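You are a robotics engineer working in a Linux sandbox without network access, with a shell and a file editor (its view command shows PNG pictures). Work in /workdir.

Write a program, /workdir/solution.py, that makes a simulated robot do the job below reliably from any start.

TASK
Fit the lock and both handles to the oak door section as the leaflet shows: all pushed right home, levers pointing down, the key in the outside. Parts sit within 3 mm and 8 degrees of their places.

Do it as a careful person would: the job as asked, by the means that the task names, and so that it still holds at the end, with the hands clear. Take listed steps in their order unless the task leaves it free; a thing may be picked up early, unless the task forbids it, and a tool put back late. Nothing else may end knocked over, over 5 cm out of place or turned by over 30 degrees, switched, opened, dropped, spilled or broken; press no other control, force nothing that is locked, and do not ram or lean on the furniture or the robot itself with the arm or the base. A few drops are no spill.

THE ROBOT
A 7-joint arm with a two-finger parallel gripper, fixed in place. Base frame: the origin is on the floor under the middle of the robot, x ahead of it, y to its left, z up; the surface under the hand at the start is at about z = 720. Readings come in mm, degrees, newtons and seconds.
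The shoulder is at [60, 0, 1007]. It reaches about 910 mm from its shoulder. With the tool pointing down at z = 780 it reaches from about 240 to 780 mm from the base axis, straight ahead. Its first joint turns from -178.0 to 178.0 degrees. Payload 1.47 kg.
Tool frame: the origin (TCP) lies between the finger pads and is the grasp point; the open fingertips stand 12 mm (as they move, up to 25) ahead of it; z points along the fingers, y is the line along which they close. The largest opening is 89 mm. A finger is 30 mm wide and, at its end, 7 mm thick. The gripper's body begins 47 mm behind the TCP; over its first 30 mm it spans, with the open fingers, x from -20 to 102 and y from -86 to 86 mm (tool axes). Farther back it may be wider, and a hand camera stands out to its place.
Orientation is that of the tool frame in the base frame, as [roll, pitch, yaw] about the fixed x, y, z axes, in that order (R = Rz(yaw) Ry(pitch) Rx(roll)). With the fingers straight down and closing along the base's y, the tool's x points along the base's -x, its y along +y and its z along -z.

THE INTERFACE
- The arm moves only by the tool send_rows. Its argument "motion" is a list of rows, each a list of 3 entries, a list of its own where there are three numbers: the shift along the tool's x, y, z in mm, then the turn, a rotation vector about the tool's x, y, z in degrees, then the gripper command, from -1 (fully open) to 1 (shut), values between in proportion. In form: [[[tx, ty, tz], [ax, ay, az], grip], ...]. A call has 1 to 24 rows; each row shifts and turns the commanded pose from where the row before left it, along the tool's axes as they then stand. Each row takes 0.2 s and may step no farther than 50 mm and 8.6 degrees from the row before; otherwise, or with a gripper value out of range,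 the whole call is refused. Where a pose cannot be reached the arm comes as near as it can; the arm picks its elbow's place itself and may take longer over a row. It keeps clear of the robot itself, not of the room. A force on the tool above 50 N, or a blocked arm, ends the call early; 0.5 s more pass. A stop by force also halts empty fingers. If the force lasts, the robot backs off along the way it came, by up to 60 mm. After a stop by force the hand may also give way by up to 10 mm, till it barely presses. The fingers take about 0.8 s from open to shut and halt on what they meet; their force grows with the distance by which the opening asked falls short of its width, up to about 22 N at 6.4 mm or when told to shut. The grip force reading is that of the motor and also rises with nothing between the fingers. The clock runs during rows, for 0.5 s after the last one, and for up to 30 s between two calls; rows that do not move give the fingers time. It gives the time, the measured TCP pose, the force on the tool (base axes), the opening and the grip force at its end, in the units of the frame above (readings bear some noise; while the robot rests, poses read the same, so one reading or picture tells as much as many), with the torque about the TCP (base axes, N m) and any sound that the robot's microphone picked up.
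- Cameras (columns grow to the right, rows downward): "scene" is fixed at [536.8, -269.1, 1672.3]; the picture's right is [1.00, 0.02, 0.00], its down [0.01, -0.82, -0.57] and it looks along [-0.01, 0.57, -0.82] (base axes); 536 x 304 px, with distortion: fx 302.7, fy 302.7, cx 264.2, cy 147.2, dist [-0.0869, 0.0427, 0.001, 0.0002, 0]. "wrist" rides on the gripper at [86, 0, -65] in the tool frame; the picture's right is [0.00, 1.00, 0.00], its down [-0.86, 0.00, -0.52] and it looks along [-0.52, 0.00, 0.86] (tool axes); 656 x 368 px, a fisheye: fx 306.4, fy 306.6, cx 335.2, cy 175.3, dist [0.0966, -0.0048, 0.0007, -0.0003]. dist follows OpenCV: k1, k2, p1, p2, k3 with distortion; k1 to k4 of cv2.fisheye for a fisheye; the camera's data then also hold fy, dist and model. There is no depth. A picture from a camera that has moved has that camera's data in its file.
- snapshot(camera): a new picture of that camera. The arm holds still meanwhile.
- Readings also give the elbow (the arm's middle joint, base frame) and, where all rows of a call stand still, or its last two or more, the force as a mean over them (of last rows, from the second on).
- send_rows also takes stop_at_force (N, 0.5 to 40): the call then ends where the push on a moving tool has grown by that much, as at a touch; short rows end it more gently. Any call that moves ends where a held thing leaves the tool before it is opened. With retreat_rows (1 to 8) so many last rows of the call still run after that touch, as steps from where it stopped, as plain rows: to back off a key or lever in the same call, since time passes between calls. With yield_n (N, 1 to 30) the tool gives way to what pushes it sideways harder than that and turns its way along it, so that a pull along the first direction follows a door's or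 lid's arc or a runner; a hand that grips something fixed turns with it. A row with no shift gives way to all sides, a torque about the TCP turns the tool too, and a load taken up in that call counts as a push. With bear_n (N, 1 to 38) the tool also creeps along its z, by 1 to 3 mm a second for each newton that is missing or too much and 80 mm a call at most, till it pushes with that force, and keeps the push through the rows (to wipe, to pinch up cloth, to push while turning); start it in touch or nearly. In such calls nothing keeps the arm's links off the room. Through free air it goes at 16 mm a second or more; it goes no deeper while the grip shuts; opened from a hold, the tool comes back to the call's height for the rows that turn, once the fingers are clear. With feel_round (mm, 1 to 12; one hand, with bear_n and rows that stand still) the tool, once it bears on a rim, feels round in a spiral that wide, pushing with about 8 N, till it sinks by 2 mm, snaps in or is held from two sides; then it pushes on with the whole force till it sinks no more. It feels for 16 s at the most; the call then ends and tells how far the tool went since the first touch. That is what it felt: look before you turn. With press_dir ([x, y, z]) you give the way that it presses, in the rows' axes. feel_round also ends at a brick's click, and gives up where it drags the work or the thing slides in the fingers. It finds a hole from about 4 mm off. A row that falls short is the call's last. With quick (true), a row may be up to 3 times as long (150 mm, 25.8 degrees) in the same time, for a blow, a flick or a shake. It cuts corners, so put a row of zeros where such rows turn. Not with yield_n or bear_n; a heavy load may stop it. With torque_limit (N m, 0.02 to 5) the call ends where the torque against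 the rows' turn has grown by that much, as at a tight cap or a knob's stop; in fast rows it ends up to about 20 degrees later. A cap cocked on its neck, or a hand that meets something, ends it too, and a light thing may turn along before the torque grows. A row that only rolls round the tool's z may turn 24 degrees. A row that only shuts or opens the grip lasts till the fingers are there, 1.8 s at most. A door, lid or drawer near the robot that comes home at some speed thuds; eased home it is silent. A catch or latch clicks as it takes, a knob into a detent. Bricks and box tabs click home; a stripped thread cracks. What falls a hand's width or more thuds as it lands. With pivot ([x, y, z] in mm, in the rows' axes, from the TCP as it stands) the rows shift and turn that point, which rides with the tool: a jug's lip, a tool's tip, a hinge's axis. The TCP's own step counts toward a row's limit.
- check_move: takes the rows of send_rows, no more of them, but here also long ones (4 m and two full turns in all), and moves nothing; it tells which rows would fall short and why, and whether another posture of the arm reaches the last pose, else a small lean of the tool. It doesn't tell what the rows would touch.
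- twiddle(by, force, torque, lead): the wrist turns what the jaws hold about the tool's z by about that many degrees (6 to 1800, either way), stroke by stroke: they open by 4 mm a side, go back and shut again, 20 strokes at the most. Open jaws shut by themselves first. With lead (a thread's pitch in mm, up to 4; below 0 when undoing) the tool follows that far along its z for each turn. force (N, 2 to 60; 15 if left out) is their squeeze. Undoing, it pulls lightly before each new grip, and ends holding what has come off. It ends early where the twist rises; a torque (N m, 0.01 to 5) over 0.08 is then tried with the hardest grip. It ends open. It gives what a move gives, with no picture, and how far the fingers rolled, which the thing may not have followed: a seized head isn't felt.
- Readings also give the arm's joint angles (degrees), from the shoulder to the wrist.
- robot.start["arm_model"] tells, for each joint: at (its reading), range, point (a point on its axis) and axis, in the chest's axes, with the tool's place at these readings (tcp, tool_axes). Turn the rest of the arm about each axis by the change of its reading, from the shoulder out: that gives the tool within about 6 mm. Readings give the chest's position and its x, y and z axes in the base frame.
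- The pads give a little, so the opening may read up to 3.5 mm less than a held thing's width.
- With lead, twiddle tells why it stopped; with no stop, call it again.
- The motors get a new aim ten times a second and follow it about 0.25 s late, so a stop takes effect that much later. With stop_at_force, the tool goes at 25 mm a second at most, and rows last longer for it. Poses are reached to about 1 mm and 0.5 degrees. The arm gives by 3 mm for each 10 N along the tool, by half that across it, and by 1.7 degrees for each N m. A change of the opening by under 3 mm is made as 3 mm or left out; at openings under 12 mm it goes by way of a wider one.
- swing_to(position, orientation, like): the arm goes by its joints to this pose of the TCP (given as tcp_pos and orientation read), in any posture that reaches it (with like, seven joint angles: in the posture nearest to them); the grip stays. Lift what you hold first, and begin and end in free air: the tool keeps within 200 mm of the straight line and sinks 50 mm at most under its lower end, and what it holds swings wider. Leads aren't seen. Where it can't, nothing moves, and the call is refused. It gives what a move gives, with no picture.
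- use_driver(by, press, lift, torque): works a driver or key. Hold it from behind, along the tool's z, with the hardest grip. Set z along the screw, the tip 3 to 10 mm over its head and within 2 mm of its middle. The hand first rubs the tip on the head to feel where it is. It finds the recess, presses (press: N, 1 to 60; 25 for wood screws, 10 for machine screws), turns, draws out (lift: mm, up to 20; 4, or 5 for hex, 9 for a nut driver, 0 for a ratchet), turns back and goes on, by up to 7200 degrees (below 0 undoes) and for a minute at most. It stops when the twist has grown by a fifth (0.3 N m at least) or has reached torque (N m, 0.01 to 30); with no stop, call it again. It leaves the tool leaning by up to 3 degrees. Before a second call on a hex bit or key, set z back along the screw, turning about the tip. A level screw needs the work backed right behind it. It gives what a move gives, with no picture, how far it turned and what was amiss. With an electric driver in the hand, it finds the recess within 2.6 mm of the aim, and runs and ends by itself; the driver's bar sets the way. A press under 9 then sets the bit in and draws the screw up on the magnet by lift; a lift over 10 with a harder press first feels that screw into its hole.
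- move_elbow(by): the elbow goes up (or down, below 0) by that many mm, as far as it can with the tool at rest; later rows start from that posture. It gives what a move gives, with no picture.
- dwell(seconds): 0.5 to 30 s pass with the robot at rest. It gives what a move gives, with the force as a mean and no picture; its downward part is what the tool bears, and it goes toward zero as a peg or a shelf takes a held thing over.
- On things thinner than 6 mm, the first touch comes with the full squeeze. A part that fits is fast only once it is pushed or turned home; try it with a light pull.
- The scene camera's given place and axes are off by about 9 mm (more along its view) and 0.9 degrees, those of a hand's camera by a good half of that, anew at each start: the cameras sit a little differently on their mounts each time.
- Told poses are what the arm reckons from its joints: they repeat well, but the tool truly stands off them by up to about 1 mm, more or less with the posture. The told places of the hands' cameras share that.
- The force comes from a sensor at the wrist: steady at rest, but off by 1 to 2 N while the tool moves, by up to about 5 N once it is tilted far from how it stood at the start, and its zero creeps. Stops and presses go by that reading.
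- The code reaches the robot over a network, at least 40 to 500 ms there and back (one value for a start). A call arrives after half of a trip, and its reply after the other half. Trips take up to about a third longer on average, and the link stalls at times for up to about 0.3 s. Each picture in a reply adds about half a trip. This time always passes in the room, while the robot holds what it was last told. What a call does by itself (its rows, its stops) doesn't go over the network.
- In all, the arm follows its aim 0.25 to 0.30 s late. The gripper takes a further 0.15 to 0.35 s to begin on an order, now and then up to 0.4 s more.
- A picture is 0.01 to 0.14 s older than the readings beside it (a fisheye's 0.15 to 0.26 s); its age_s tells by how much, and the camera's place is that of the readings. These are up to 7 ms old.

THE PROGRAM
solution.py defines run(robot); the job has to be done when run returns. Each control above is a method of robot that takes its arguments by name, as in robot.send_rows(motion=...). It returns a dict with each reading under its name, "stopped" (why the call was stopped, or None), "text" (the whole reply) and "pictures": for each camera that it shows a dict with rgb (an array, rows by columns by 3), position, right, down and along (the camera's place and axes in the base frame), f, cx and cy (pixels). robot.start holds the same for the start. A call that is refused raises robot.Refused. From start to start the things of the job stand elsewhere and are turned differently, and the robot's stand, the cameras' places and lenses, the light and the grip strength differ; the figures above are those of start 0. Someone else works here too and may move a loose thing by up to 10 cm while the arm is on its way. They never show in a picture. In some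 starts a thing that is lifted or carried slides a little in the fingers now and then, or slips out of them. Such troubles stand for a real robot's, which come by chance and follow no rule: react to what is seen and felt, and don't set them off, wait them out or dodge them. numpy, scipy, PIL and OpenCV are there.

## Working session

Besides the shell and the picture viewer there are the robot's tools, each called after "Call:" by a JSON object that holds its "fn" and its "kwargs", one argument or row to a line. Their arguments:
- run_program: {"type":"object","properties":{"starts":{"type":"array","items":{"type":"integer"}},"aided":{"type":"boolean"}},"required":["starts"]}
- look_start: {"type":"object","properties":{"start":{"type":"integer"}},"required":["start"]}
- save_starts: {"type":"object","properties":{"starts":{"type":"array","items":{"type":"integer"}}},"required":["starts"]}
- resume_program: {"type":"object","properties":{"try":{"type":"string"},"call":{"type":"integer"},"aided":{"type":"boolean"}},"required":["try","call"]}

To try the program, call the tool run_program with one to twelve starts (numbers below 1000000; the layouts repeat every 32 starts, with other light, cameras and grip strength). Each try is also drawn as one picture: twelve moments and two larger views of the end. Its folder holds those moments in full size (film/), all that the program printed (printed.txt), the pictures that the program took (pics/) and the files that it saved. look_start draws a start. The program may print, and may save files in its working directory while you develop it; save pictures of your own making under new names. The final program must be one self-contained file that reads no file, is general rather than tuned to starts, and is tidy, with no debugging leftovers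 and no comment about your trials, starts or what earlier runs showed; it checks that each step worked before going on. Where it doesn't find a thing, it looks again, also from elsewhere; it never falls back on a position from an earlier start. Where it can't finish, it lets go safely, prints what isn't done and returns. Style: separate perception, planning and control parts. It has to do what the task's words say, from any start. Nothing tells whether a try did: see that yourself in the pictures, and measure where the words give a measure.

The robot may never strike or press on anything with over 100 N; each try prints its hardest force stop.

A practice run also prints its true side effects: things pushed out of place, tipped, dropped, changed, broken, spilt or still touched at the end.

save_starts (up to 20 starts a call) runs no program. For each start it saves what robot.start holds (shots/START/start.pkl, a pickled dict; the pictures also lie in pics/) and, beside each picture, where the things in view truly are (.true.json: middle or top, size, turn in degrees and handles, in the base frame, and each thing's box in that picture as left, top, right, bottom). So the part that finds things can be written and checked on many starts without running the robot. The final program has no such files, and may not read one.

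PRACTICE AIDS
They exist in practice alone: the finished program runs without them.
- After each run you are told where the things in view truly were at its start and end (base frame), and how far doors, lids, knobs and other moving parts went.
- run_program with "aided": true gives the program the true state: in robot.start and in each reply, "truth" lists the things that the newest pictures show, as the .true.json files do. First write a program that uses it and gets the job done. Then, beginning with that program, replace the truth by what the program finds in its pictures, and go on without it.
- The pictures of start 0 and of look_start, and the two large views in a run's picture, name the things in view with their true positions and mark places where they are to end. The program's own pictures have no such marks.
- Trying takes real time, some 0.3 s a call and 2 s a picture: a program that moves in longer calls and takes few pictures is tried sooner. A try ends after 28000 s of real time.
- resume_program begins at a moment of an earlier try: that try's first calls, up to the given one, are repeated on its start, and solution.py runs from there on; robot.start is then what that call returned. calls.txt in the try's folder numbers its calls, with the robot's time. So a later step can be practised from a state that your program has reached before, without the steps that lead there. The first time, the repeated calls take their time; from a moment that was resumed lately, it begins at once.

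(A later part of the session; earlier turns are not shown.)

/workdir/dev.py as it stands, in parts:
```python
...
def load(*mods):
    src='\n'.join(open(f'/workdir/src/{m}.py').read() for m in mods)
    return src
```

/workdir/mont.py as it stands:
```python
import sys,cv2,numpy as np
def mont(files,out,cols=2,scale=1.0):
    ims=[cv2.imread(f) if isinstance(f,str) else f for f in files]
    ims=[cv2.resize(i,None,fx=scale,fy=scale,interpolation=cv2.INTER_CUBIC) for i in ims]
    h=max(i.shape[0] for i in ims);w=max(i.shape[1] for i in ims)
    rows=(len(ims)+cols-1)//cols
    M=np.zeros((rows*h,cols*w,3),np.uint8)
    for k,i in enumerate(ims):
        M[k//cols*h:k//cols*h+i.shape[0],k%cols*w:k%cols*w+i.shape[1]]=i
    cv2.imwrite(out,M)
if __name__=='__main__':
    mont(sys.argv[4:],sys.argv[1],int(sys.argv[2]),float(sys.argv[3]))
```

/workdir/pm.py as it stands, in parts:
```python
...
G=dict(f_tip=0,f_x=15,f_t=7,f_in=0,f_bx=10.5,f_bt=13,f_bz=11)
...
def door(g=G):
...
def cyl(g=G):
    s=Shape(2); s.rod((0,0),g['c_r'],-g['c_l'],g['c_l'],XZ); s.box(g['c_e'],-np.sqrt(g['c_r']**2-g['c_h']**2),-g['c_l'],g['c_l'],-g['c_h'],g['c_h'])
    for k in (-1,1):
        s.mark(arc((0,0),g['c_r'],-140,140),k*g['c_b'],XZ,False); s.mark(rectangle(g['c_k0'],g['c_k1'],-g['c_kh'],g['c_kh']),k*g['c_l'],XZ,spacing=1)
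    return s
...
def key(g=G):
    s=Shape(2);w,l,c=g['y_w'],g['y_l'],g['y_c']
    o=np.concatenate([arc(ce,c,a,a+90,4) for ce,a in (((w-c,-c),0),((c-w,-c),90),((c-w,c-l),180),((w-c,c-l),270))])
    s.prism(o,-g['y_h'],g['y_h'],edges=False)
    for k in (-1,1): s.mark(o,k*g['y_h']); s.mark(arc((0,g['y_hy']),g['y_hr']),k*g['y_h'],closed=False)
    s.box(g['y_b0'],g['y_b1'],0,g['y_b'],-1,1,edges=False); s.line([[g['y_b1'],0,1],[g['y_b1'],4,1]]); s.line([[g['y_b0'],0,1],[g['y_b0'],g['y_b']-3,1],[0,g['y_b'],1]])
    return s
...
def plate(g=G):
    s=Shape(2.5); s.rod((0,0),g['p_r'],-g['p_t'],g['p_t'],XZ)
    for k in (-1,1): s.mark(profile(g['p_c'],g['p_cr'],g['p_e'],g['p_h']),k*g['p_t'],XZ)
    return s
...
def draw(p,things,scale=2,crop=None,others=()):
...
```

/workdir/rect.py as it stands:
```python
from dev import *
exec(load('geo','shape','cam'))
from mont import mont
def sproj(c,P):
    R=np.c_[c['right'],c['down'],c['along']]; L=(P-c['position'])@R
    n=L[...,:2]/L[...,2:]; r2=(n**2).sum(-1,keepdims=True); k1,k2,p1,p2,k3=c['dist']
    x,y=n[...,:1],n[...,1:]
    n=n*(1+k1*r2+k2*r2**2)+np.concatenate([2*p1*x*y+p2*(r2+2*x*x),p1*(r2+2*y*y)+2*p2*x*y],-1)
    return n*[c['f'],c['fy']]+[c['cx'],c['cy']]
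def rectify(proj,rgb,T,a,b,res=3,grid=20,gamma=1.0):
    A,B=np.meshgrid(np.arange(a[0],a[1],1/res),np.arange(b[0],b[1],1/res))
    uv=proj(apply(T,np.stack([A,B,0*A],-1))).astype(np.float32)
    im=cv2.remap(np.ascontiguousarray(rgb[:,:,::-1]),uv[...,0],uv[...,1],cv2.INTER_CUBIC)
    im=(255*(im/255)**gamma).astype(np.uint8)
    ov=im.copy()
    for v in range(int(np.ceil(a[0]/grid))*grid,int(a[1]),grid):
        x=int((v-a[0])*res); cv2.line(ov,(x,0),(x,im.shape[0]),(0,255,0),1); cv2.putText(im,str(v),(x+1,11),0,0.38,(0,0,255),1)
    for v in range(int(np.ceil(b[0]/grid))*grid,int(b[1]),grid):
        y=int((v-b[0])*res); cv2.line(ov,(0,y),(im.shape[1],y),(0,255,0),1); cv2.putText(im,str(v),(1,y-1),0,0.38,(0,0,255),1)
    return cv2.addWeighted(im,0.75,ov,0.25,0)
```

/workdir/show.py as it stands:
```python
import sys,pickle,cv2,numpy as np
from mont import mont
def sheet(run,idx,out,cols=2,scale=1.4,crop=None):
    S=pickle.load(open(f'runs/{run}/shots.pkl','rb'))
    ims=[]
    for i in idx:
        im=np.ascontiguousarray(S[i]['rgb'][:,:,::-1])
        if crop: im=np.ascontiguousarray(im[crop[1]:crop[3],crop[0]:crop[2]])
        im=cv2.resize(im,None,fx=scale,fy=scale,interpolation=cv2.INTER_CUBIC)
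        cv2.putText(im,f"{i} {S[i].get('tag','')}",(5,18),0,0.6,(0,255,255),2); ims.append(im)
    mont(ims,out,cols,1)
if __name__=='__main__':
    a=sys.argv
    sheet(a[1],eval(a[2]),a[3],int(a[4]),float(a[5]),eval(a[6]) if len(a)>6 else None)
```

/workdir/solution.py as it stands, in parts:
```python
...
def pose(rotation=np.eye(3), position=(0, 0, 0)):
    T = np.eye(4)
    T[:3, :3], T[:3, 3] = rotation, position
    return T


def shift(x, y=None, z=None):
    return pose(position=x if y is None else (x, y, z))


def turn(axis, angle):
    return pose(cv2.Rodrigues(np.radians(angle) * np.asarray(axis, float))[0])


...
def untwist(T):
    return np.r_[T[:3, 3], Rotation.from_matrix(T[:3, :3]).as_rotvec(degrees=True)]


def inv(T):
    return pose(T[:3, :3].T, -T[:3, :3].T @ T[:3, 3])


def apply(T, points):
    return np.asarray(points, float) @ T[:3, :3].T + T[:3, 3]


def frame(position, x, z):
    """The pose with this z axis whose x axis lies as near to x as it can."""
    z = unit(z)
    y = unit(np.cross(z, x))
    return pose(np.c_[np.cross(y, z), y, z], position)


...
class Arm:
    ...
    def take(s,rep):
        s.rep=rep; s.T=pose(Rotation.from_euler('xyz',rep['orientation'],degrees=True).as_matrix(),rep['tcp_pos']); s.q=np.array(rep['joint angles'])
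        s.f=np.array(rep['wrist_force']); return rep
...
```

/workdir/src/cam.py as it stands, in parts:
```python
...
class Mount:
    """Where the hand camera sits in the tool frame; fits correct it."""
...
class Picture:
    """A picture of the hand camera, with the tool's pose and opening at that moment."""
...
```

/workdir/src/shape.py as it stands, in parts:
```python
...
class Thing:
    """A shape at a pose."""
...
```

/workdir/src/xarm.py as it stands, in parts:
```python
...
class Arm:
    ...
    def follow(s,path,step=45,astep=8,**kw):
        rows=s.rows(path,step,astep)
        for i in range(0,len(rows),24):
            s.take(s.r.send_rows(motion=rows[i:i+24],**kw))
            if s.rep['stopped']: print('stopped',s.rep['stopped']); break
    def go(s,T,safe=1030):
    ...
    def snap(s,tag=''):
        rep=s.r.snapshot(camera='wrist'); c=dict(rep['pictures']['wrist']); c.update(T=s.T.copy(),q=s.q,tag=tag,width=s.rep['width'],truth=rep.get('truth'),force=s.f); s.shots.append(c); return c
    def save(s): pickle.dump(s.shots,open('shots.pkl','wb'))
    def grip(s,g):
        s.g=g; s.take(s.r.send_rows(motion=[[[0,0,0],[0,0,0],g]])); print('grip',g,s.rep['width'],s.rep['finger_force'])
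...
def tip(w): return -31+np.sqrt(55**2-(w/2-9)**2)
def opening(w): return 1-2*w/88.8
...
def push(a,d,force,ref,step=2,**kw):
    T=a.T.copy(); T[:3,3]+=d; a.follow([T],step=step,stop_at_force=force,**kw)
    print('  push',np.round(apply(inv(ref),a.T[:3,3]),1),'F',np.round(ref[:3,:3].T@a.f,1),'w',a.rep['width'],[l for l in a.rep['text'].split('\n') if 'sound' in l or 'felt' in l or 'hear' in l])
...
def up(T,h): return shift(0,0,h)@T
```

Call:
{"fn": "run_program", "kwargs": {
  "starts": [0]
}}

```text
start 0: the program ran to its end; ended at 111 s after 76 calls; force stops 0; side effects: none; picture: runs/007_start0/film.png
truly, at the start (base frame, mm): sash lock middle [322.0, 627.0, 772.0], turned -58.0 degrees; square spindle middle [792.0, 146.0, 747.0], turned -42.0 degrees; lock cylinder middle [750.0, 84.0, 751.0], turned -42.0 degrees; lever rose middle [389.0, 368.0, 745.0], turned -162.0 degrees; keyhole plate middle [364.0, 541.0, 754.0], turned -58.0 degrees; steel lever middle [226.0, 367.0, 730.0], turned 128.0 degrees; lever rose middle [510.0, 235.0, 745.0], turned 64.0 degrees; keyhole plate middle [673.0, 125.0, 754.0], turned -42.0 degrees; steel lever middle [459.0, 165.0, 729.0], turned -4.0 degrees; door key middle [691.0, 36.0, 747.0], turned -42.0 degrees; lock board middle [323.0, 568.0, 752.0], turned -58.0 degrees
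truly, at the end (base frame, mm): sash lock middle [477.0, 329.0, 879.0], turned -45.0 degrees; square spindle middle [792.0, 146.0, 747.0], turned -42.0 degrees; lock cylinder middle [451.0, 301.0, 860.0], turned -45.0 degrees; lever rose middle [389.0, 368.0, 745.0], turned -162.0 degrees; keyhole plate middle [364.0, 540.0, 754.0], turned -58.0 degrees; steel lever middle [226.0, 366.0, 730.0], turned 128.0 degrees; lever rose middle [510.0, 235.0, 745.0], turned 64.0 degrees; keyhole plate middle [673.0, 125.0, 754.0], turned -42.0 degrees; steel lever middle [459.0, 165.0, 729.0], turned -4.0 degrees; door key middle [691.0, 36.0, 747.0], turned -42.0 degrees; lock board middle [323.0, 568.0, 752.0], turned -58.0 degrees; leaflet middle [823.0, 335.0, 853.0], turned -45.0 degrees
truly, parts that move: brown sample box lid flap turns from 90 (shut) to 0 (open) degrees: 0 at the start, 0 to 0 on the way, 0 at the end
.1]
[ 450.   300.6 1050.1]
[ 451.3  300.4 1049.9]
[ 451.2  300.5 1050. ]
[ 451.2  300.5 1050. ]
[ 452.4  300.3 1050. ]
[ 452.   299.8 1050.1]
[ 452.   299.9 1050.1]
[ 451.9  299.6 1049. ]
[ 451.9  299.6 1049.1]
[ 451.9  299.6 1049.1]
[ 452.   299.7 1047.9]
[ 452.   299.7 1047.9]
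[ 452.   299.7 1047.9]
[ 452.   299.7 1047.9]
grip -0.013513513513513598 45.2 0.1
go [323. 627. 868.] [1.  0.3] [67. 49.  1. 61. -1. 70. 36.] [67. 49. -0. 61. -0. 70. 35.]
  settle 2 [ 0.19 -0.12 -0.04 -0.1   0.3   0.3 ]
grip 1 22.0 21.8
[ 0.   0.1 -4.6]
go [ 477.  329. 1015.] [0.8 0.2] [42. 11. -4. 96.  1. 74. -7.] [38. 10.  0. 96. -0. 73. -7.]
  settle 3 [-0.28  0.28  0.16 -0.4   0.1   0.  ]
stopped stopped in row 15: the force on the tool changed by as much as was asked; the commanded pose now lies on the row's line, as far along as the tool got
  push [-0.4 -0.5 25.2] F [-0.3  0.1 -2.1] w 21.5 []
grip 0.09909909909909909 39.5 0.2
grip 1 0.0 17.7
stopped stopped in row 10: the force on the tool changed by as much as was asked; the commanded pose now lies on the row's line, as far along as the tool got
  push [-0.1 -0.4 24.3] F [-0.3 -0.   0.5] w 0.0 []
stopped stopped in row 7: the force on the tool changed by as much as was asked; the commanded pose now lies on the row's line, as far along as the tool got
  push [ 0.6 -0.4 24.4] F [-0.6  0.1  0.8] w 0.0 []
stopped stopped in row 7: the force on the tool changed by as much as was asked; the commanded pose now lies on the row's line, as far along as the tool got
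  push [ 0.4 -0.2 24.4] F [-0.6 -0.1  0.7] w 0.0 []
grip -0.23873873873873874 55.2 0.0
go [777.  59. 819.] [0.6 0.4] [  8.  72. -14.  29.  14.  80.  43.] [ 5. 69. -0. 33. -0. 78. 46.]
  settle 3 [-0.17 -0.4  -0.41 -0.2   0.1  -0.1 ]
grip 1 32.8 21.5
[-0.1 -0.1 -1.6]
go [526. 226. 878.] [0.9 0.5] [ 41.  15. -16. 113.   6.  52.  67.] [ 26.  15.   0. 114.  -0.  52.  71.]
  settle 3 [-0.47 -0.7   0.39  0.   -0.   -0.3 ]
  push [  0.5 -48.7  -0.4] F [-0.2 -0.1 -1.9] w 32.8 []
  push [  0.3 -38.8  -0.3] F [-0.8 -0.8 -1.6] w 32.8 []
  push [  0.3 -28.4  -0.9] F [-0.6 -0.1 -1.5] w 32.5 []
  push [  0.4 -18.6  -0.7] F [-0.6 -0.3 -1.7] w 32.5 []
  push [-0.  -8.5  0. ] F [-0.3 -0.1 -2.2] w 32.5 []
  push [ 0.1 -0.9 -0.2] F [ 0.1 -4.5 -1.5] w 32.5 []
grip -0.12612612612612617 50.0 0.1
go [509. 297. 934.] [0.6 0.4] [ 28.  28. -11.  90.  39.  86.  50.] [19. 27. -0. 91. 35. 83. 53.]
go [444. 362. 994.] [1.2 0.4] [ 61.  11. -12. 100. -15.  71.  99.] [ 50.  11.  -0. 100. -17.  71. 101.]
```

```bash
cd /workdir; cat runs/007_start0/printed.txt | cut -c1-170 | head -36; python3 show.py 007_start0 "range(12)" v/a.png 3 0.95
```

```text
go [ 450.  300. 1050.] [0.6 0.2] [ 46.   3.  -9. 100.   0.  77.  37.] [ 38.   2.   0. 100.  -0.  77.  38.]
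[ 450.   300.6 1050.1]
[ 450.   300.6 1050.1]
[ 450.   300.6 1050.1]
[ 451.3  300.4 1049.9]
[ 451.2  300.5 1050. ]
[ 451.2  300.5 1050. ]
[ 452.4  300.3 1050. ]
[ 452.   299.8 1050.1]
[ 452.   299.9 1050.1]
[ 451.9  299.6 1049. ]
[ 451.9  299.6 1049.1]
[ 451.9  299.6 1049.1]
[ 452.   299.7 1047.9]
[ 452.   299.7 1047.9]
[ 452.   299.7 1047.9]
[ 452.   299.7 1047.9]
grip -0.013513513513513598 45.2 0.1
go [323. 627. 868.] [1.  0.3] [67. 49.  1. 61. -1. 70. 36.] [67. 49. -0. 61. -0. 70. 35.]
  settle 2 [ 0.19 -0.12 -0.04 -0.1   0.3   0.3 ]
grip 1 22.0 21.8
[ 0.   0.1 -4.6]
go [ 477.  329. 1015.] [0.8 0.2] [42. 11. -4. 96.  1. 74. -7.] [38. 10.  0. 96. -0. 73. -7.]
  settle 3 [-0.28  0.28  0.16 -0.4   0.1   0.  ]
stopped stopped in row 15: the force on the tool changed by as much as was asked; the commanded pose now lies on the row's line, as far along as the tool got
  push [-0.4 -0.5 25.2] F [-0.3  0.1 -2.1] w 21.5 []
grip 0.09909909909909909 39.5 0.2
grip 1 0.0 17.7
stopped stopped in row 10: the force on the tool changed by as much as was asked; the commanded pose now lies on the row's line, as far along as the tool got
  push [-0.1 -0.4 24.3] F [-0.3 -0.   0.5] w 0.0 []
stopped stopped in row 7: the force on the tool changed by as much as was asked; the commanded pose now lies on the row's line, as far along as the tool got
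  push [ 0.6 -0.4 24.4] F [-0.6  0.1  0.8] w 0.0 []
stopped stopped in row 7: the force on the tool changed by as much as was asked; the commanded pose now lies on the row's line, as far along as the tool got
  push [ 0.4 -0.2 24.4] F [-0.6 -0.1  0.7] w 0.0 []
grip -0.23873873873873874 55.2 0.0
go [777.  59. 819.] [0.6 0.4] [  8.  72. -14.  29.  14.  80.  43.] [ 5. 69. -0. 33. -0. 78. 46.]
```

View /workdir/v/a.png

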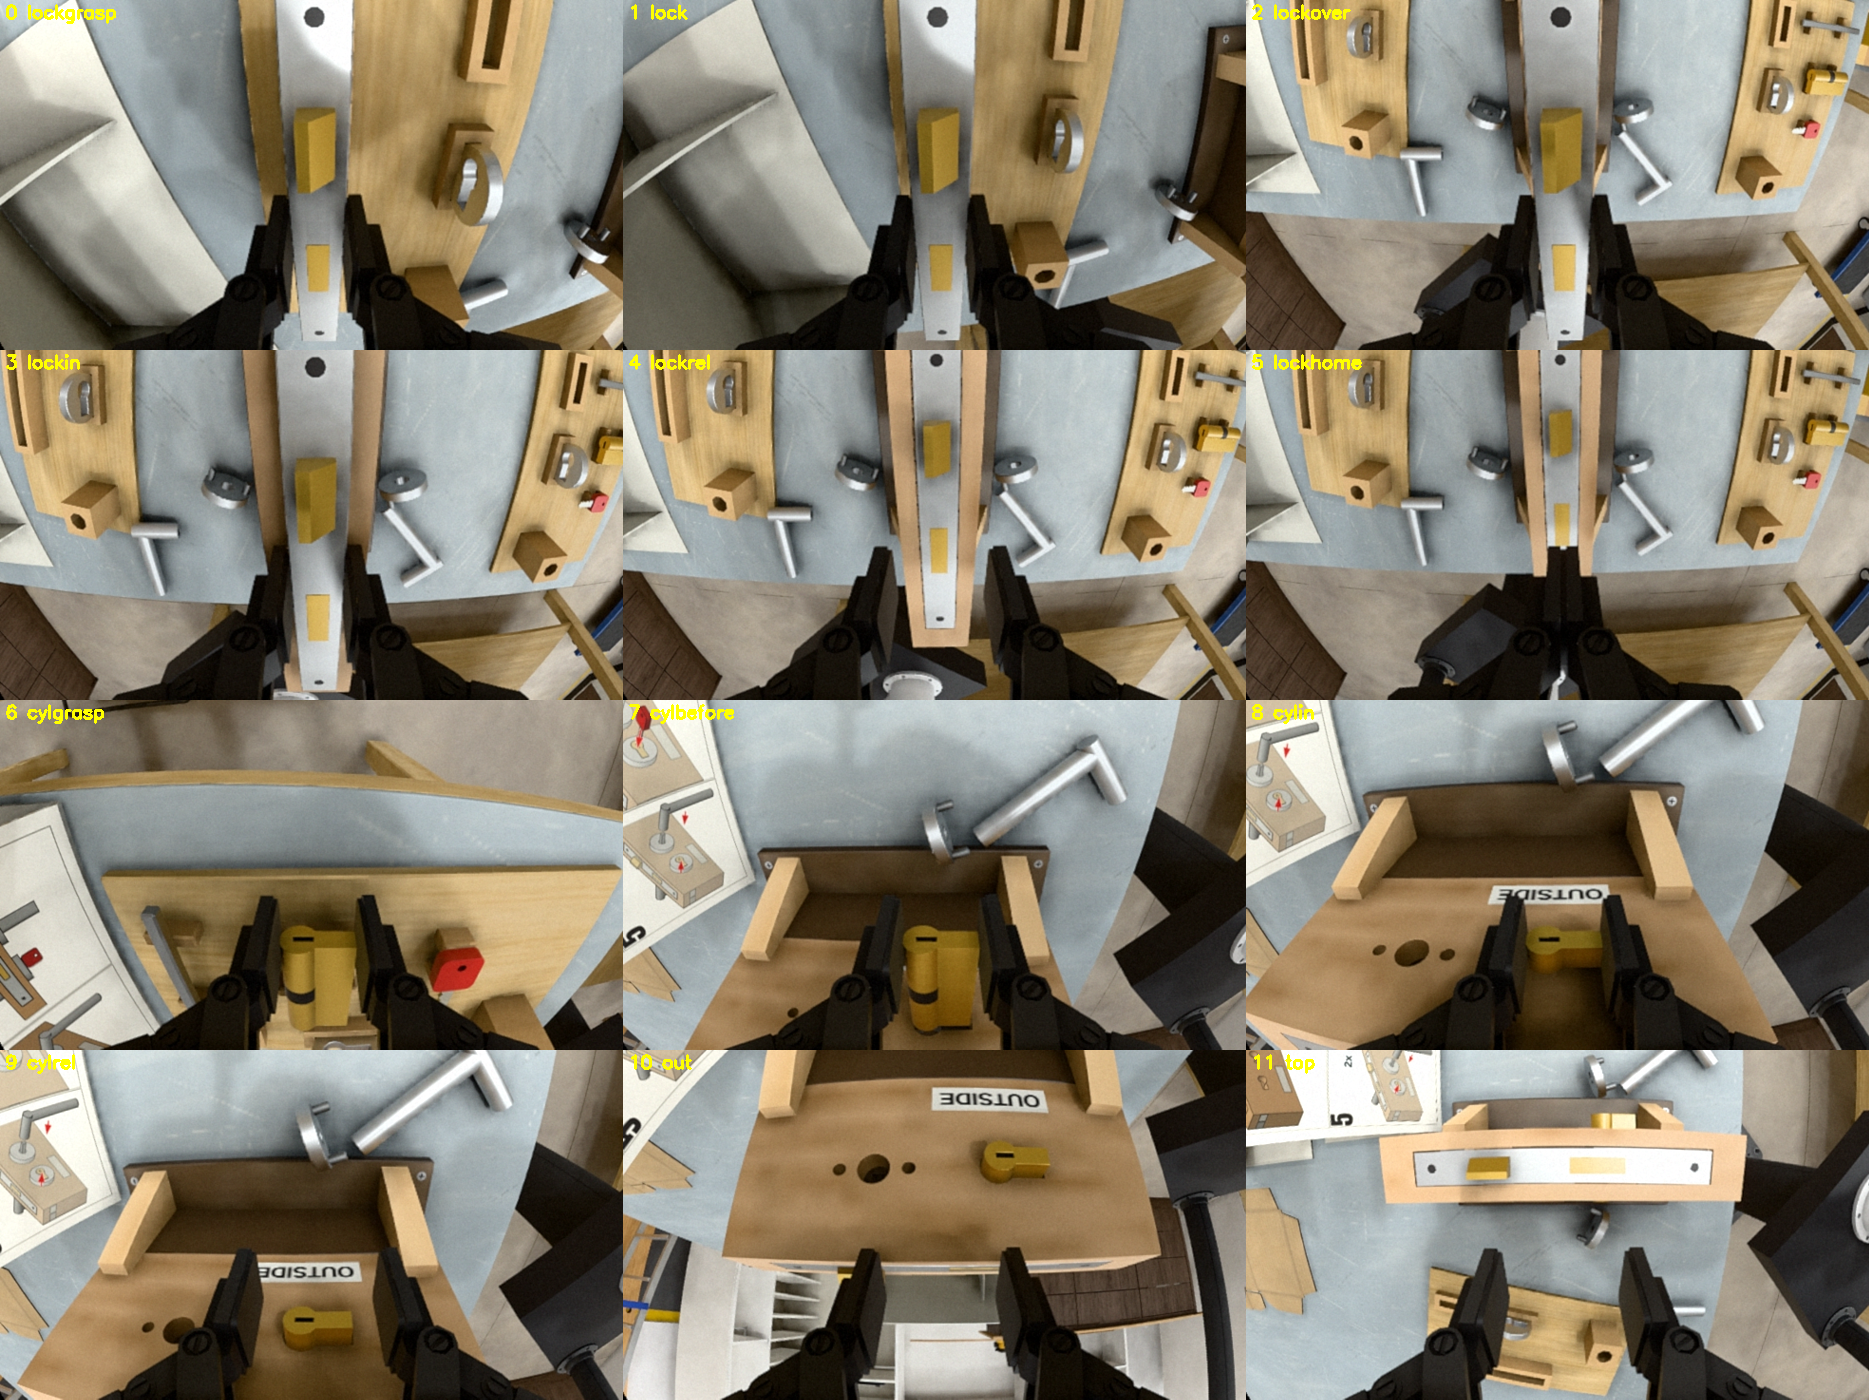

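```bash
cd /workdir; cat >> src/xarm.py <<'E'
def arrive(a,T,back):
    """reach T by a last move of some mm"""
    a.follow([shift(back*2)@T]); a.follow([shift(back)@T]); a.follow([T]); print('  arrive',np.round(untwist(inv(T)@a.T),2))
E
cat > src/x4.py <<'E'
def run(robot):
    a=Arm(robot); a.g=opening(50)
    D=pose(position=(477.4,328.6,910.1))@turn(Z,45); v=D[:3,1]
    L=pose(position=(323.6,567.8,728.6))@turn(Z,31.9)
    C=pose(position=(693.3,80.2,728.6))@turn(Z,48.2)
    Sp=C@shift(115,-30,18.4)@turn(Y,-14); g=frame((0,-55-15+20,tip(8)-6),-Y,-Z)
    a.grip(opening(26)); a.go(up(Sp@g,50)); arrive(a,Sp@g,Z*5); a.grip(1); a.snap('spgrasp'); a.follow([up(a.T,60)]); print(a.f)
    H=D@shift(36,0,-50)
    a.go(H@shift(0,-95,0)@g); arrive(a,H@shift(0,-80,0)@g,-v*4); a.snap('spbefore')
    push(a,v*15,8,H@shift(g[:3,3]))
    for k in range(7): push(a,v*(10 if k<6 else 5),12,H@shift(g[:3,3]))
    a.snap('spin'); a.grip(opening(30)); a.follow([shift(-v*25)@a.T]); a.snap('sprel')
    # outside plate
    Pl=C@shift(20,45,25.4); g=frame((0,-5-15+10,tip(50)-8),-Y,-Z)
    a.grip(opening(66)); a.go(up(Pl@g,50)); arrive(a,Pl@g,Z*5); a.grip(1); a.snap('plgrasp'); a.follow([up(a.T,60)]); print(a.f)
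    g=frame((0,-5-15+10,tip(50)-8),-Y,-Z)
    H=D@shift(-38,-27,-50)
    a.go(H@shift(0,-30,0)@g); arrive(a,H@shift(0,-15,0)@g,-v*4); a.snap('plbefore')
    for k in range(4): push(a,v*5,12,H@shift(g[:3,3]))
    a.snap('plin'); a.grip(opening(60)); a.follow([shift(-v*25)@a.T]); a.snap('plrel')
    # key
    K=C@shift(-35,-26.7,18.6); g=frame((0,-15-4,tip(25)-6),-Y,-Z)
    a.grip(opening(42)); a.go(up(K@g,50)); arrive(a,K@g,Z*5); a.grip(1); a.snap('kgrasp'); a.follow([up(a.T,60)]); print(a.f)
    H=D@shift(-32,-33,-50)
    a.go(H@shift(0,-45,0)@g); arrive(a,H@shift(0,-30,0)@g,-v*4); a.snap('kbefore')
    for k in range(7): push(a,v*5,12,H@shift(g[:3,3]))
    a.snap('kin'); a.grip(opening(45)); a.follow([shift(-v*35)@a.T]); a.snap('krel')
    a.save()
E
cat src/{geo,kin,xarm,x4}.py > solution.py; sed -i "s/if s.rep\['stopped'\]: print('stopped',s.rep\['stopped'\]); break/if s.rep['stopped']: print('stopped',s.rep['stopped'][:60]); break/" src/xarm.py solution.py
```

```text
(no output)
```

Call:
{"fn": "resume_program", "kwargs": {
  "try": "runs/007_start0",
  "call": 76
}}

```text
start 0: the program ran to its end; ended at 211 s after 72 calls; force stops 0; side effects: none; picture: runs/008_start0/film.png
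truly, at the start (base frame, mm): sash lock middle [322.0, 627.0, 772.0], turned -58.0 degrees; square spindle middle [792.0, 146.0, 747.0], turned -42.0 degrees; lock cylinder middle [750.0, 84.0, 751.0], turned -42.0 degrees; lever rose middle [389.0, 368.0, 745.0], turned -162.0 degrees; keyhole plate middle [364.0, 541.0, 754.0], turned -58.0 degrees; steel lever middle [226.0, 367.0, 730.0], turned 128.0 degrees; lever rose middle [510.0, 235.0, 745.0], turned 64.0 degrees; keyhole plate middle [673.0, 125.0, 754.0], turned -42.0 degrees; steel lever middle [459.0, 165.0, 729.0], turned -4.0 degrees; door key middle [691.0, 36.0, 747.0], turned -42.0 degrees; lock board middle [323.0, 568.0, 752.0], turned -58.0 degrees
truly, at the end (base frame, mm): square spindle middle [795.0, 149.0, 747.0], turned -41.0 degrees; lock cylinder middle [443.0, 310.0, 860.0], turned -45.0 degrees; steel lever middle [226.0, 366.0, 730.0], turned 128.0 degrees; lever rose middle [510.0, 235.0, 745.0], turned 64.0 degrees; keyhole plate middle [475.0, 288.0, 844.0], turned -45.0 degrees; steel lever middle [459.0, 165.0, 729.0], turned -4.0 degrees; door key middle [478.0, 282.0, 858.0], turned -45.0 degrees; cylinder board middle [694.0, 81.0, 752.0], turned -42.0 degrees; leaflet middle [823.0, 335.0, 853.0], turned -45.0 degrees; lock board middle [323.0, 568.0, 752.0], turned -58.0 degrees
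truly, parts that move: brown sample box lid flap turns from 90 (shut) to 0 (open) degrees: 0 at the start, 0 to 0 on the way, 0 at the end
grip 0.4144144144144144 26.0 0.1
no ik [827. 109. 814.]
  arrive [-5.79  1.14 -9.1   0.    0.05  0.19]
grip 1 0.0 17.2
[-0.4 -0.3  0. ]
go [605. 252. 878.] [1.3 0.1] [20. 30.  6. 92. -4. 59. 72.] [25. 30.  0. 91. -0. 59. 70.]
  arrive [ 0.53  0.08  0.17  0.    0.2  -0.1 ]
  push [  0.2 -65.8   0.4] F [-0.4 -0.1 -0.3] w 0.0 []
  push [  0.2 -55.2   0.3] F [-0.1 -0.   0. ] w 0.0 []
  push [ -0.1 -44.8  -0.4] F [-0.2  0.1  0. ] w 0.0 []
  push [ -0.1 -35.9   0. ] F [-0.3 -0.  -0.1] w 0.0 []
  push [  0.1 -24.7   0.4] F [-0.3  0.1  0. ] w 0.0 []
  push [ -0.4 -15.3  -0.1] F [-0.1 -0.  -0.1] w 0.0 []
  push [ 0.1 -4.5 -0.3] F [-0.4  0.1  0.2] w 0.0 []
  push [ 0.1  0.3 -0.2] F [-0.5  0.1 -0.1] w 0.0 []
grip 0.32432432432432434 30.0 0.2
grip -0.4864864864864866 66.0 0.0
go [681. 118. 818.] [1.4 0.2] [ 8. 41.  4. 84. -3. 56. 54.] [11. 40.  0. 84. -0. 55. 53.]
  arrive [ 0.12  0.34  0.02  0.4   0.1  -0.1 ]
grip 1 49.5 22.0
[-0.4 -0.3 -0.6]
go [498. 254. 874.] [0.4 0.3] [ 22.  13.   8. 116.  -2.  51.  77.] [ 30.  13.   0. 117.  -0.  50.  75.]
  arrive [-0.24 -0.66  0.62 -0.3   0.   -0.1 ]
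  push [ 0.3 -9.5 -0.2] F [-0.6  0.1 -0.4] w 49.5 []
  push [ 0.4 -4.9 -0.6] F [-0.4 -0.1 -0.5] w 49.5 []
  push [ 0.3 -0.8 -0. ] F [-0.1 -2.5 -0.6] w 49.5 []
  push [ 0.2 -0.8 -0. ] F [ 0.8 -8.9 -1.4] w 49.5 []
grip -0.3513513513513513 60.5 0.0
grip 0.05405405405405406 41.5 0.1
go [704.  24. 815.] [0.8 0.4] [ 2. 43. -0. 80.  0. 56. 44.] [ 2. 43.  0. 80. -0. 57. 44.]
  arrive [ 0.18 -0.64  0.99  0.1   0.4  -0.3 ]
grip 1 24.8 22.1
[-0.6 -0.5 -0.1]
go [523. 237. 878.] [1.4 0.3] [ 22.  15.   5. 113.  -2.  52.  74.] [ 27.  15.   0. 113.  -0.  52.  72.]
  arrive [-0.33  0.88 -0.41  0.5   0.1   0.2 ]
  push [ -0.  -24.7   0.5] F [-0.4 -0.4 -0.1] w 24.8 []
  push [  0.1 -19.1   0.1] F [-0.3 -0.6 -0.1] w 24.8 []
  push [ -0.2 -13.5  -0.1] F [-0.5 -0.1 -0.6] w 24.8 []
  push [-0.2 -9.7  0. ] F [-0.6 -0.  -0.5] w 24.8 []
  push [-0.2 -3.7 -0.5] F [-0.4 -0.3 -0.4] w 24.8 []
  push [-0.4  0.7  0. ] F [-0.4 -1.  -0.5] w 24.8 []
  push [-0.3  0.7  0. ] F [-0.1 -7.4 -1.3] w 24.8 []
grip -0.013513513513513598 44.8 0.0
```

```bash
cd /workdir; r=$(ls runs | tail -1); echo $r; cat runs/$r/printed.txt | cut -c1-170 | head -30; python3 show.py $r "range(12)" v/a.png 4 1.3 "(160,110,500,368)"
```

```text
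008_start0
grip 0.4144144144144144 26.0 0.1
no ik [827. 109. 814.]
  arrive [-5.79  1.14 -9.1   0.    0.05  0.19]
grip 1 0.0 17.2
[-0.4 -0.3  0. ]
go [605. 252. 878.] [1.3 0.1] [20. 30.  6. 92. -4. 59. 72.] [25. 30.  0. 91. -0. 59. 70.]
  arrive [ 0.53  0.08  0.17  0.    0.2  -0.1 ]
  push [  0.2 -65.8   0.4] F [-0.4 -0.1 -0.3] w 0.0 []
  push [  0.2 -55.2   0.3] F [-0.1 -0.   0. ] w 0.0 []
  push [ -0.1 -44.8  -0.4] F [-0.2  0.1  0. ] w 0.0 []
  push [ -0.1 -35.9   0. ] F [-0.3 -0.  -0.1] w 0.0 []
  push [  0.1 -24.7   0.4] F [-0.3  0.1  0. ] w 0.0 []
  push [ -0.4 -15.3  -0.1] F [-0.1 -0.  -0.1] w 0.0 []
  push [ 0.1 -4.5 -0.3] F [-0.4  0.1  0.2] w 0.0 []
  push [ 0.1  0.3 -0.2] F [-0.5  0.1 -0.1] w 0.0 []
grip 0.32432432432432434 30.0 0.2
grip -0.4864864864864866 66.0 0.0
go [681. 118. 818.] [1.4 0.2] [ 8. 41.  4. 84. -3. 56. 54.] [11. 40.  0. 84. -0. 55. 53.]
  arrive [ 0.12  0.34  0.02  0.4   0.1  -0.1 ]
grip 1 49.5 22.0
[-0.4 -0.3 -0.6]
go [498. 254. 874.] [0.4 0.3] [ 22.  13.   8. 116.  -2.  51.  77.] [ 30.  13.   0. 117.  -0.  50.  75.]
  arrive [-0.24 -0.66  0.62 -0.3   0.   -0.1 ]
  push [ 0.3 -9.5 -0.2] F [-0.6  0.1 -0.4] w 49.5 []
  push [ 0.4 -4.9 -0.6] F [-0.4 -0.1 -0.5] w 49.5 []
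  push [ 0.3 -0.8 -0. ] F [-0.1 -2.5 -0.6] w 49.5 []
  push [ 0.2 -0.8 -0. ] F [ 0.8 -8.9 -1.4] w 49.5 []
grip -0.3513513513513513 60.5 0.0
grip 0.05405405405405406 41.5 0.1
go [704.  24. 815.] [0.8 0.4] [ 2. 43. -0. 80.  0. 56. 44.] [ 2. 43.  0. 80. -0. 57. 44.]
```

View /workdir/v/a.png

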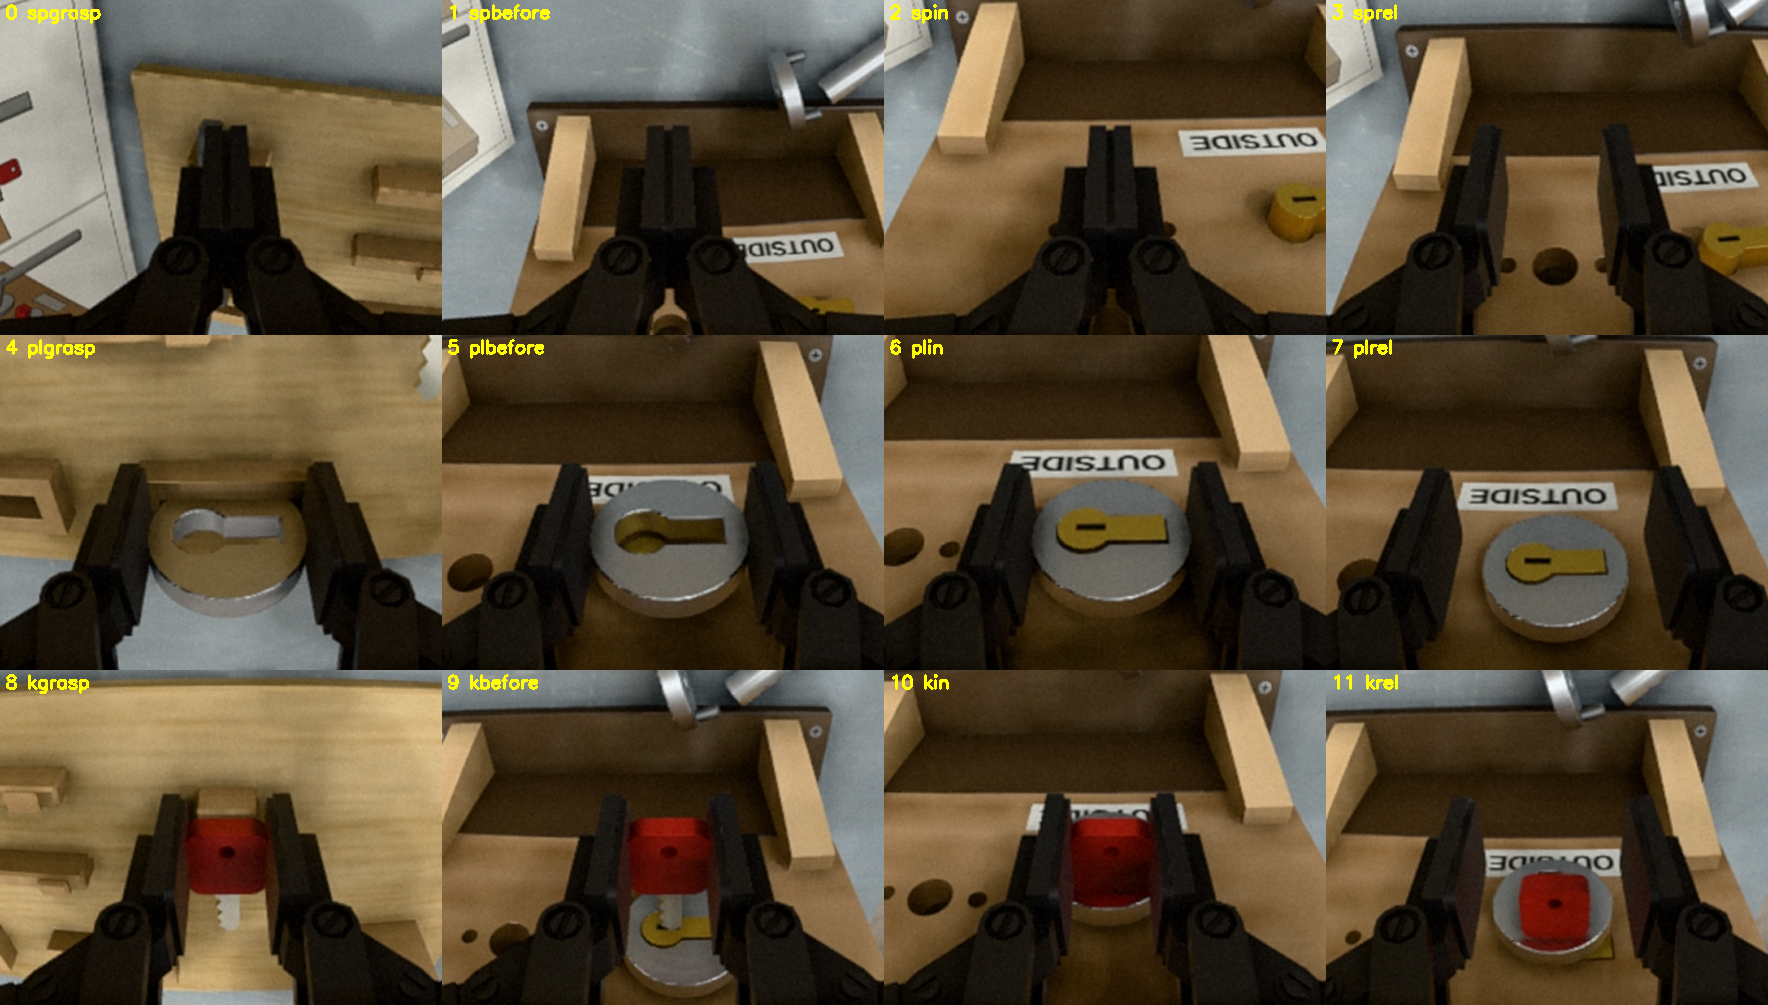

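```bash
cd /workdir; grep -n snapshot runs/008_start0/calls.txt | tail -4; cat > src/x5.py <<'E'
def run(robot):
    a=Arm(robot); a.g=1
    D=pose(position=(477.4,328.6,910.1))@turn(Z,45); v=D[:3,1]
    def rep(c):
        o=[]
        for t in c['truth']:
            p=apply(inv(D),t['centre'])
            if abs(p[2]+50)<25 and t['name']!='sash lock': o.append(f"{t['name'][:8]} {np.round(p,1)} t{t['tilt']}")
        print(np.round(apply(inv(D),a.T[:3,3]),1),np.round(D[:3,:3].T@a.f,1),o)
    T0=a.T.copy()
    for dz in DZ:
        a.follow([shift(-v*3+Z*3)@T0]); a.follow([shift(v*1+Z*dz)@T0]); T1=a.T.copy(); rep(a.snap('k'))
        for k in range(5):
            a.take(robot.send_rows(motion=[[[-0.7,0,0],[0,0,0],1]]*3)); rep(a.snap('k'))
        a.follow([T1],step=2); rep(a.snap('back'))
    a.save()
DZ=[0.6]
E
cat src/{geo,kin,xarm,x5}.py > solution.py
```

```text
130:130 188.9 s snapshot
137:137 197.9 s snapshot
145:145 207.8 s snapshot
148:148 211.0 s snapshot
```

```bash
cd /workdir; cat > t6.py <<'E'
from pm import *
S=pickle.load(open('runs/008_start0/shots.pkl','rb'))
g,Ts,DT,MT=pickle.load(open('cal1.pkl','rb'));G.update(g);Ts=dict(Ts)
mount=Mount(MT);P=[Picture(s,s['T'],s['width'],mount) for s in S]
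D=Thing('door',door(),DT.copy())
for i in (7,9,10):
    p=P[i]; D.T=DT.copy()
    C=Thing('cyl',cyl(),DT@shift(-30,-0.5,-50.5)); Pl=Thing('pl',plate(),DT@shift(-38,-27,-51))
    K=Thing('key',key(),p.tool@inv(frame((0,-19,-31+np.sqrt(55**2-3.5**2)-6),-Y,-Z)))
    ths=[D,C,Pl]+([K] if i>7 else [])
    fit(ths,[p],give=[[1,1,1,.2,.2,.2],[1,2,1,1,1,1],[1,1,1,1,1,1],[1,2,2,2,1,1]][:len(ths)],reaches=(4,2.5))
    print(i,untwist(inv(DT)@D.T).round(2))
    for t in ths[1:]: print('   ',t.name,untwist(inv(D.T)@t.T).round(2))
    cv2.imwrite(f'v/k{i}.png',np.hstack([draw(p,ths,5,(260,190,400,350)),draw(p,[],5,(260,190,400,350))]))
E
python3 t6.py
```

```text
7 [ 0.11  0.45 -0.34 -0.05  0.04  0.02]
    cyl [-2.992e+01 -4.650e+00 -4.873e+01  4.000e-02  8.400e-01  7.000e-02]
    pl [-37.93 -28.35 -50.96   1.94  -0.75  -0.55]
9 [-0.16  0.42 -0.24  0.02 -0.02 -0.03]
    cyl [-29.62  -3.46 -50.06  -1.04   0.45   0.25]
    pl [-37.73 -27.34 -51.76   0.26   0.07  -0.18]
    key [-32.4  -61.44 -49.77   0.73  -0.73  -0.3 ]
10 [-0.06  0.56 -0.39  0.   -0.03  0.01]
    cyl [-29.42  -0.05 -49.82  -0.11   0.33   0.11]
    pl [-38.83 -26.96 -49.99  -0.11  -0.34   0.12]
    key [-32.09 -30.5  -51.34  -1.15  -0.48  -0.15]
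```

View /workdir/v/k9.png

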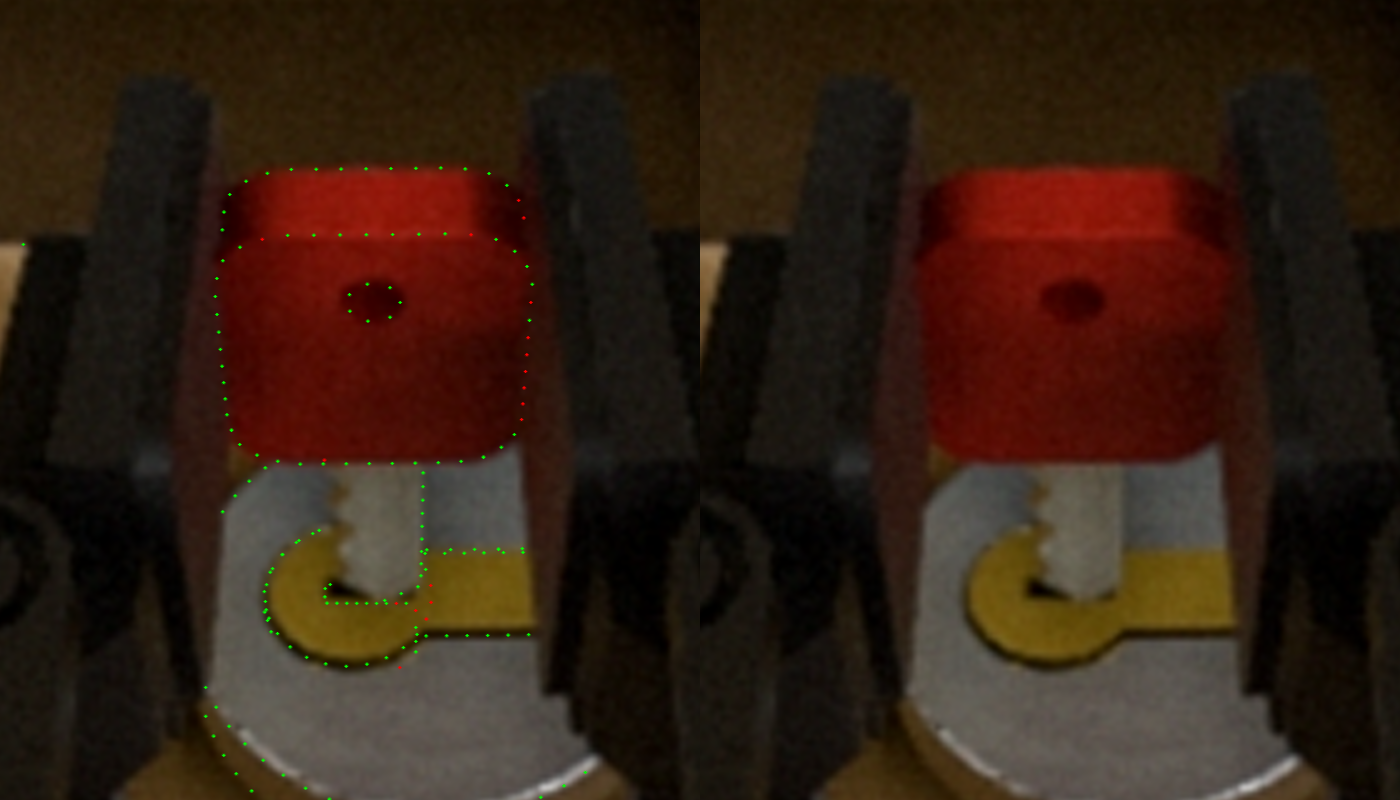

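Call:
{"fn": "resume_program", "kwargs": {
  "try": "runs/008_start0",
  "call": 136,
  "aided": true
}}

```text
start 0: the program ran to its end; ended at 210 s after 15 calls; force stops 0; side effects: lockset key is still touched; picture: runs/009_start0/film.png
truly, at the start (base frame, mm): sash lock middle [322.0, 627.0, 772.0], turned -58.0 degrees; square spindle middle [792.0, 146.0, 747.0], turned -42.0 degrees; lock cylinder middle [750.0, 84.0, 751.0], turned -42.0 degrees; lever rose middle [389.0, 368.0, 745.0], turned -162.0 degrees; keyhole plate middle [364.0, 541.0, 754.0], turned -58.0 degrees; steel lever middle [226.0, 367.0, 730.0], turned 128.0 degrees; lever rose middle [510.0, 235.0, 745.0], turned 64.0 degrees; keyhole plate middle [673.0, 125.0, 754.0], turned -42.0 degrees; steel lever middle [459.0, 165.0, 729.0], turned -4.0 degrees; door key middle [691.0, 36.0, 747.0], turned -42.0 degrees; lock board middle [323.0, 568.0, 752.0], turned -58.0 degrees
truly, at the end (base frame, mm): sash lock middle [477.0, 329.0, 879.0], turned -45.0 degrees; square spindle middle [795.0, 149.0, 747.0], turned -41.0 degrees; lock cylinder middle [445.0, 307.0, 860.0], turned -44.0 degrees; steel lever middle [226.0, 366.0, 730.0], turned 128.0 degrees; lever rose middle [510.0, 235.0, 745.0], turned 64.0 degrees; keyhole plate middle [470.0, 283.0, 859.0], turned -45.0 degrees; steel lever middle [459.0, 165.0, 729.0], turned -4.0 degrees; door key middle [497.0, 263.0, 862.0], turned -45.0 degrees; cylinder board middle [694.0, 81.0, 752.0], turned -42.0 degrees; leaflet middle [823.0, 335.0, 853.0], turned -45.0 degrees; lock board middle [323.0, 568.0, 752.0], turned -58.0 degrees
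[-32.7 -80.  -30.4] [-0.4  0.1 -0.1] ['lock cyl [-38.2  -0.8 -50.1] t2', 'keyhole  [-38.2 -27.7 -52.1] t2', 'door key [-32.5 -61.7 -48.1] t1', 'leaflet [ 248.9 -239.9  -57.1] t0']
[-32.2 -78.4 -30.2] [-0.1 -0.7  0. ] ['lock cyl [-38.2  -0.8 -50.1] t1', 'keyhole  [-37.5 -27.  -51.1] t1', 'door key [-31.8 -59.5 -48.1] t1', 'leaflet [ 248.9 -239.9  -57.1] t0']
[-32.2 -75.8 -30.4] [-0.2 -0.4 -0.2] ['lock cyl [-38.2   2.  -50.1] t0', 'keyhole  [-37.5 -27.  -51.1] t0', 'door key [-31.8 -56.7 -48.1] t1', 'leaflet [ 248.9 -239.9  -57.1] t0']
[-32.6 -73.6 -30.6] [-0.3 -0.4 -0.3] ['lock cyl [-38.2   3.4 -50.1] t0', 'keyhole  [-37.5 -27.  -51.1] t0', 'door key [-32.5 -54.6 -48.1] t1', 'leaflet [ 248.9 -239.9  -57.1] t0']
[-32.8 -72.1 -30.4] [-0.2 -0.5 -0.2] ['lock cyl [-38.2   4.8 -50.1] t0', 'keyhole  [-37.5 -27.  -51.1] t0', 'door key [-32.5 -53.2 -48.1] t1', 'leaflet [ 248.9 -239.9  -57.1] t0']
[-32.6 -70.1 -30.5] [-0.1 -0.4 -0.2] ['lock cyl [-38.2   7.6 -50.1] t0', 'keyhole  [-37.5 -27.  -51.1] t0', 'door key [-32.5 -51.8 -48.1] t1', 'leaflet [ 248.9 -239.9  -57.1] t0']
[-32.7 -79.2 -31.1] [-0.4  0.2 -0.4] ['lock cyl [-38.2   7.6 -50.1] t0', 'keyhole  [-37.5 -27.  -51.1] t0', 'door key [-32.5 -60.2 -48.1] t1', 'leaflet [ 248.9 -239.9  -57.1] t0']
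```

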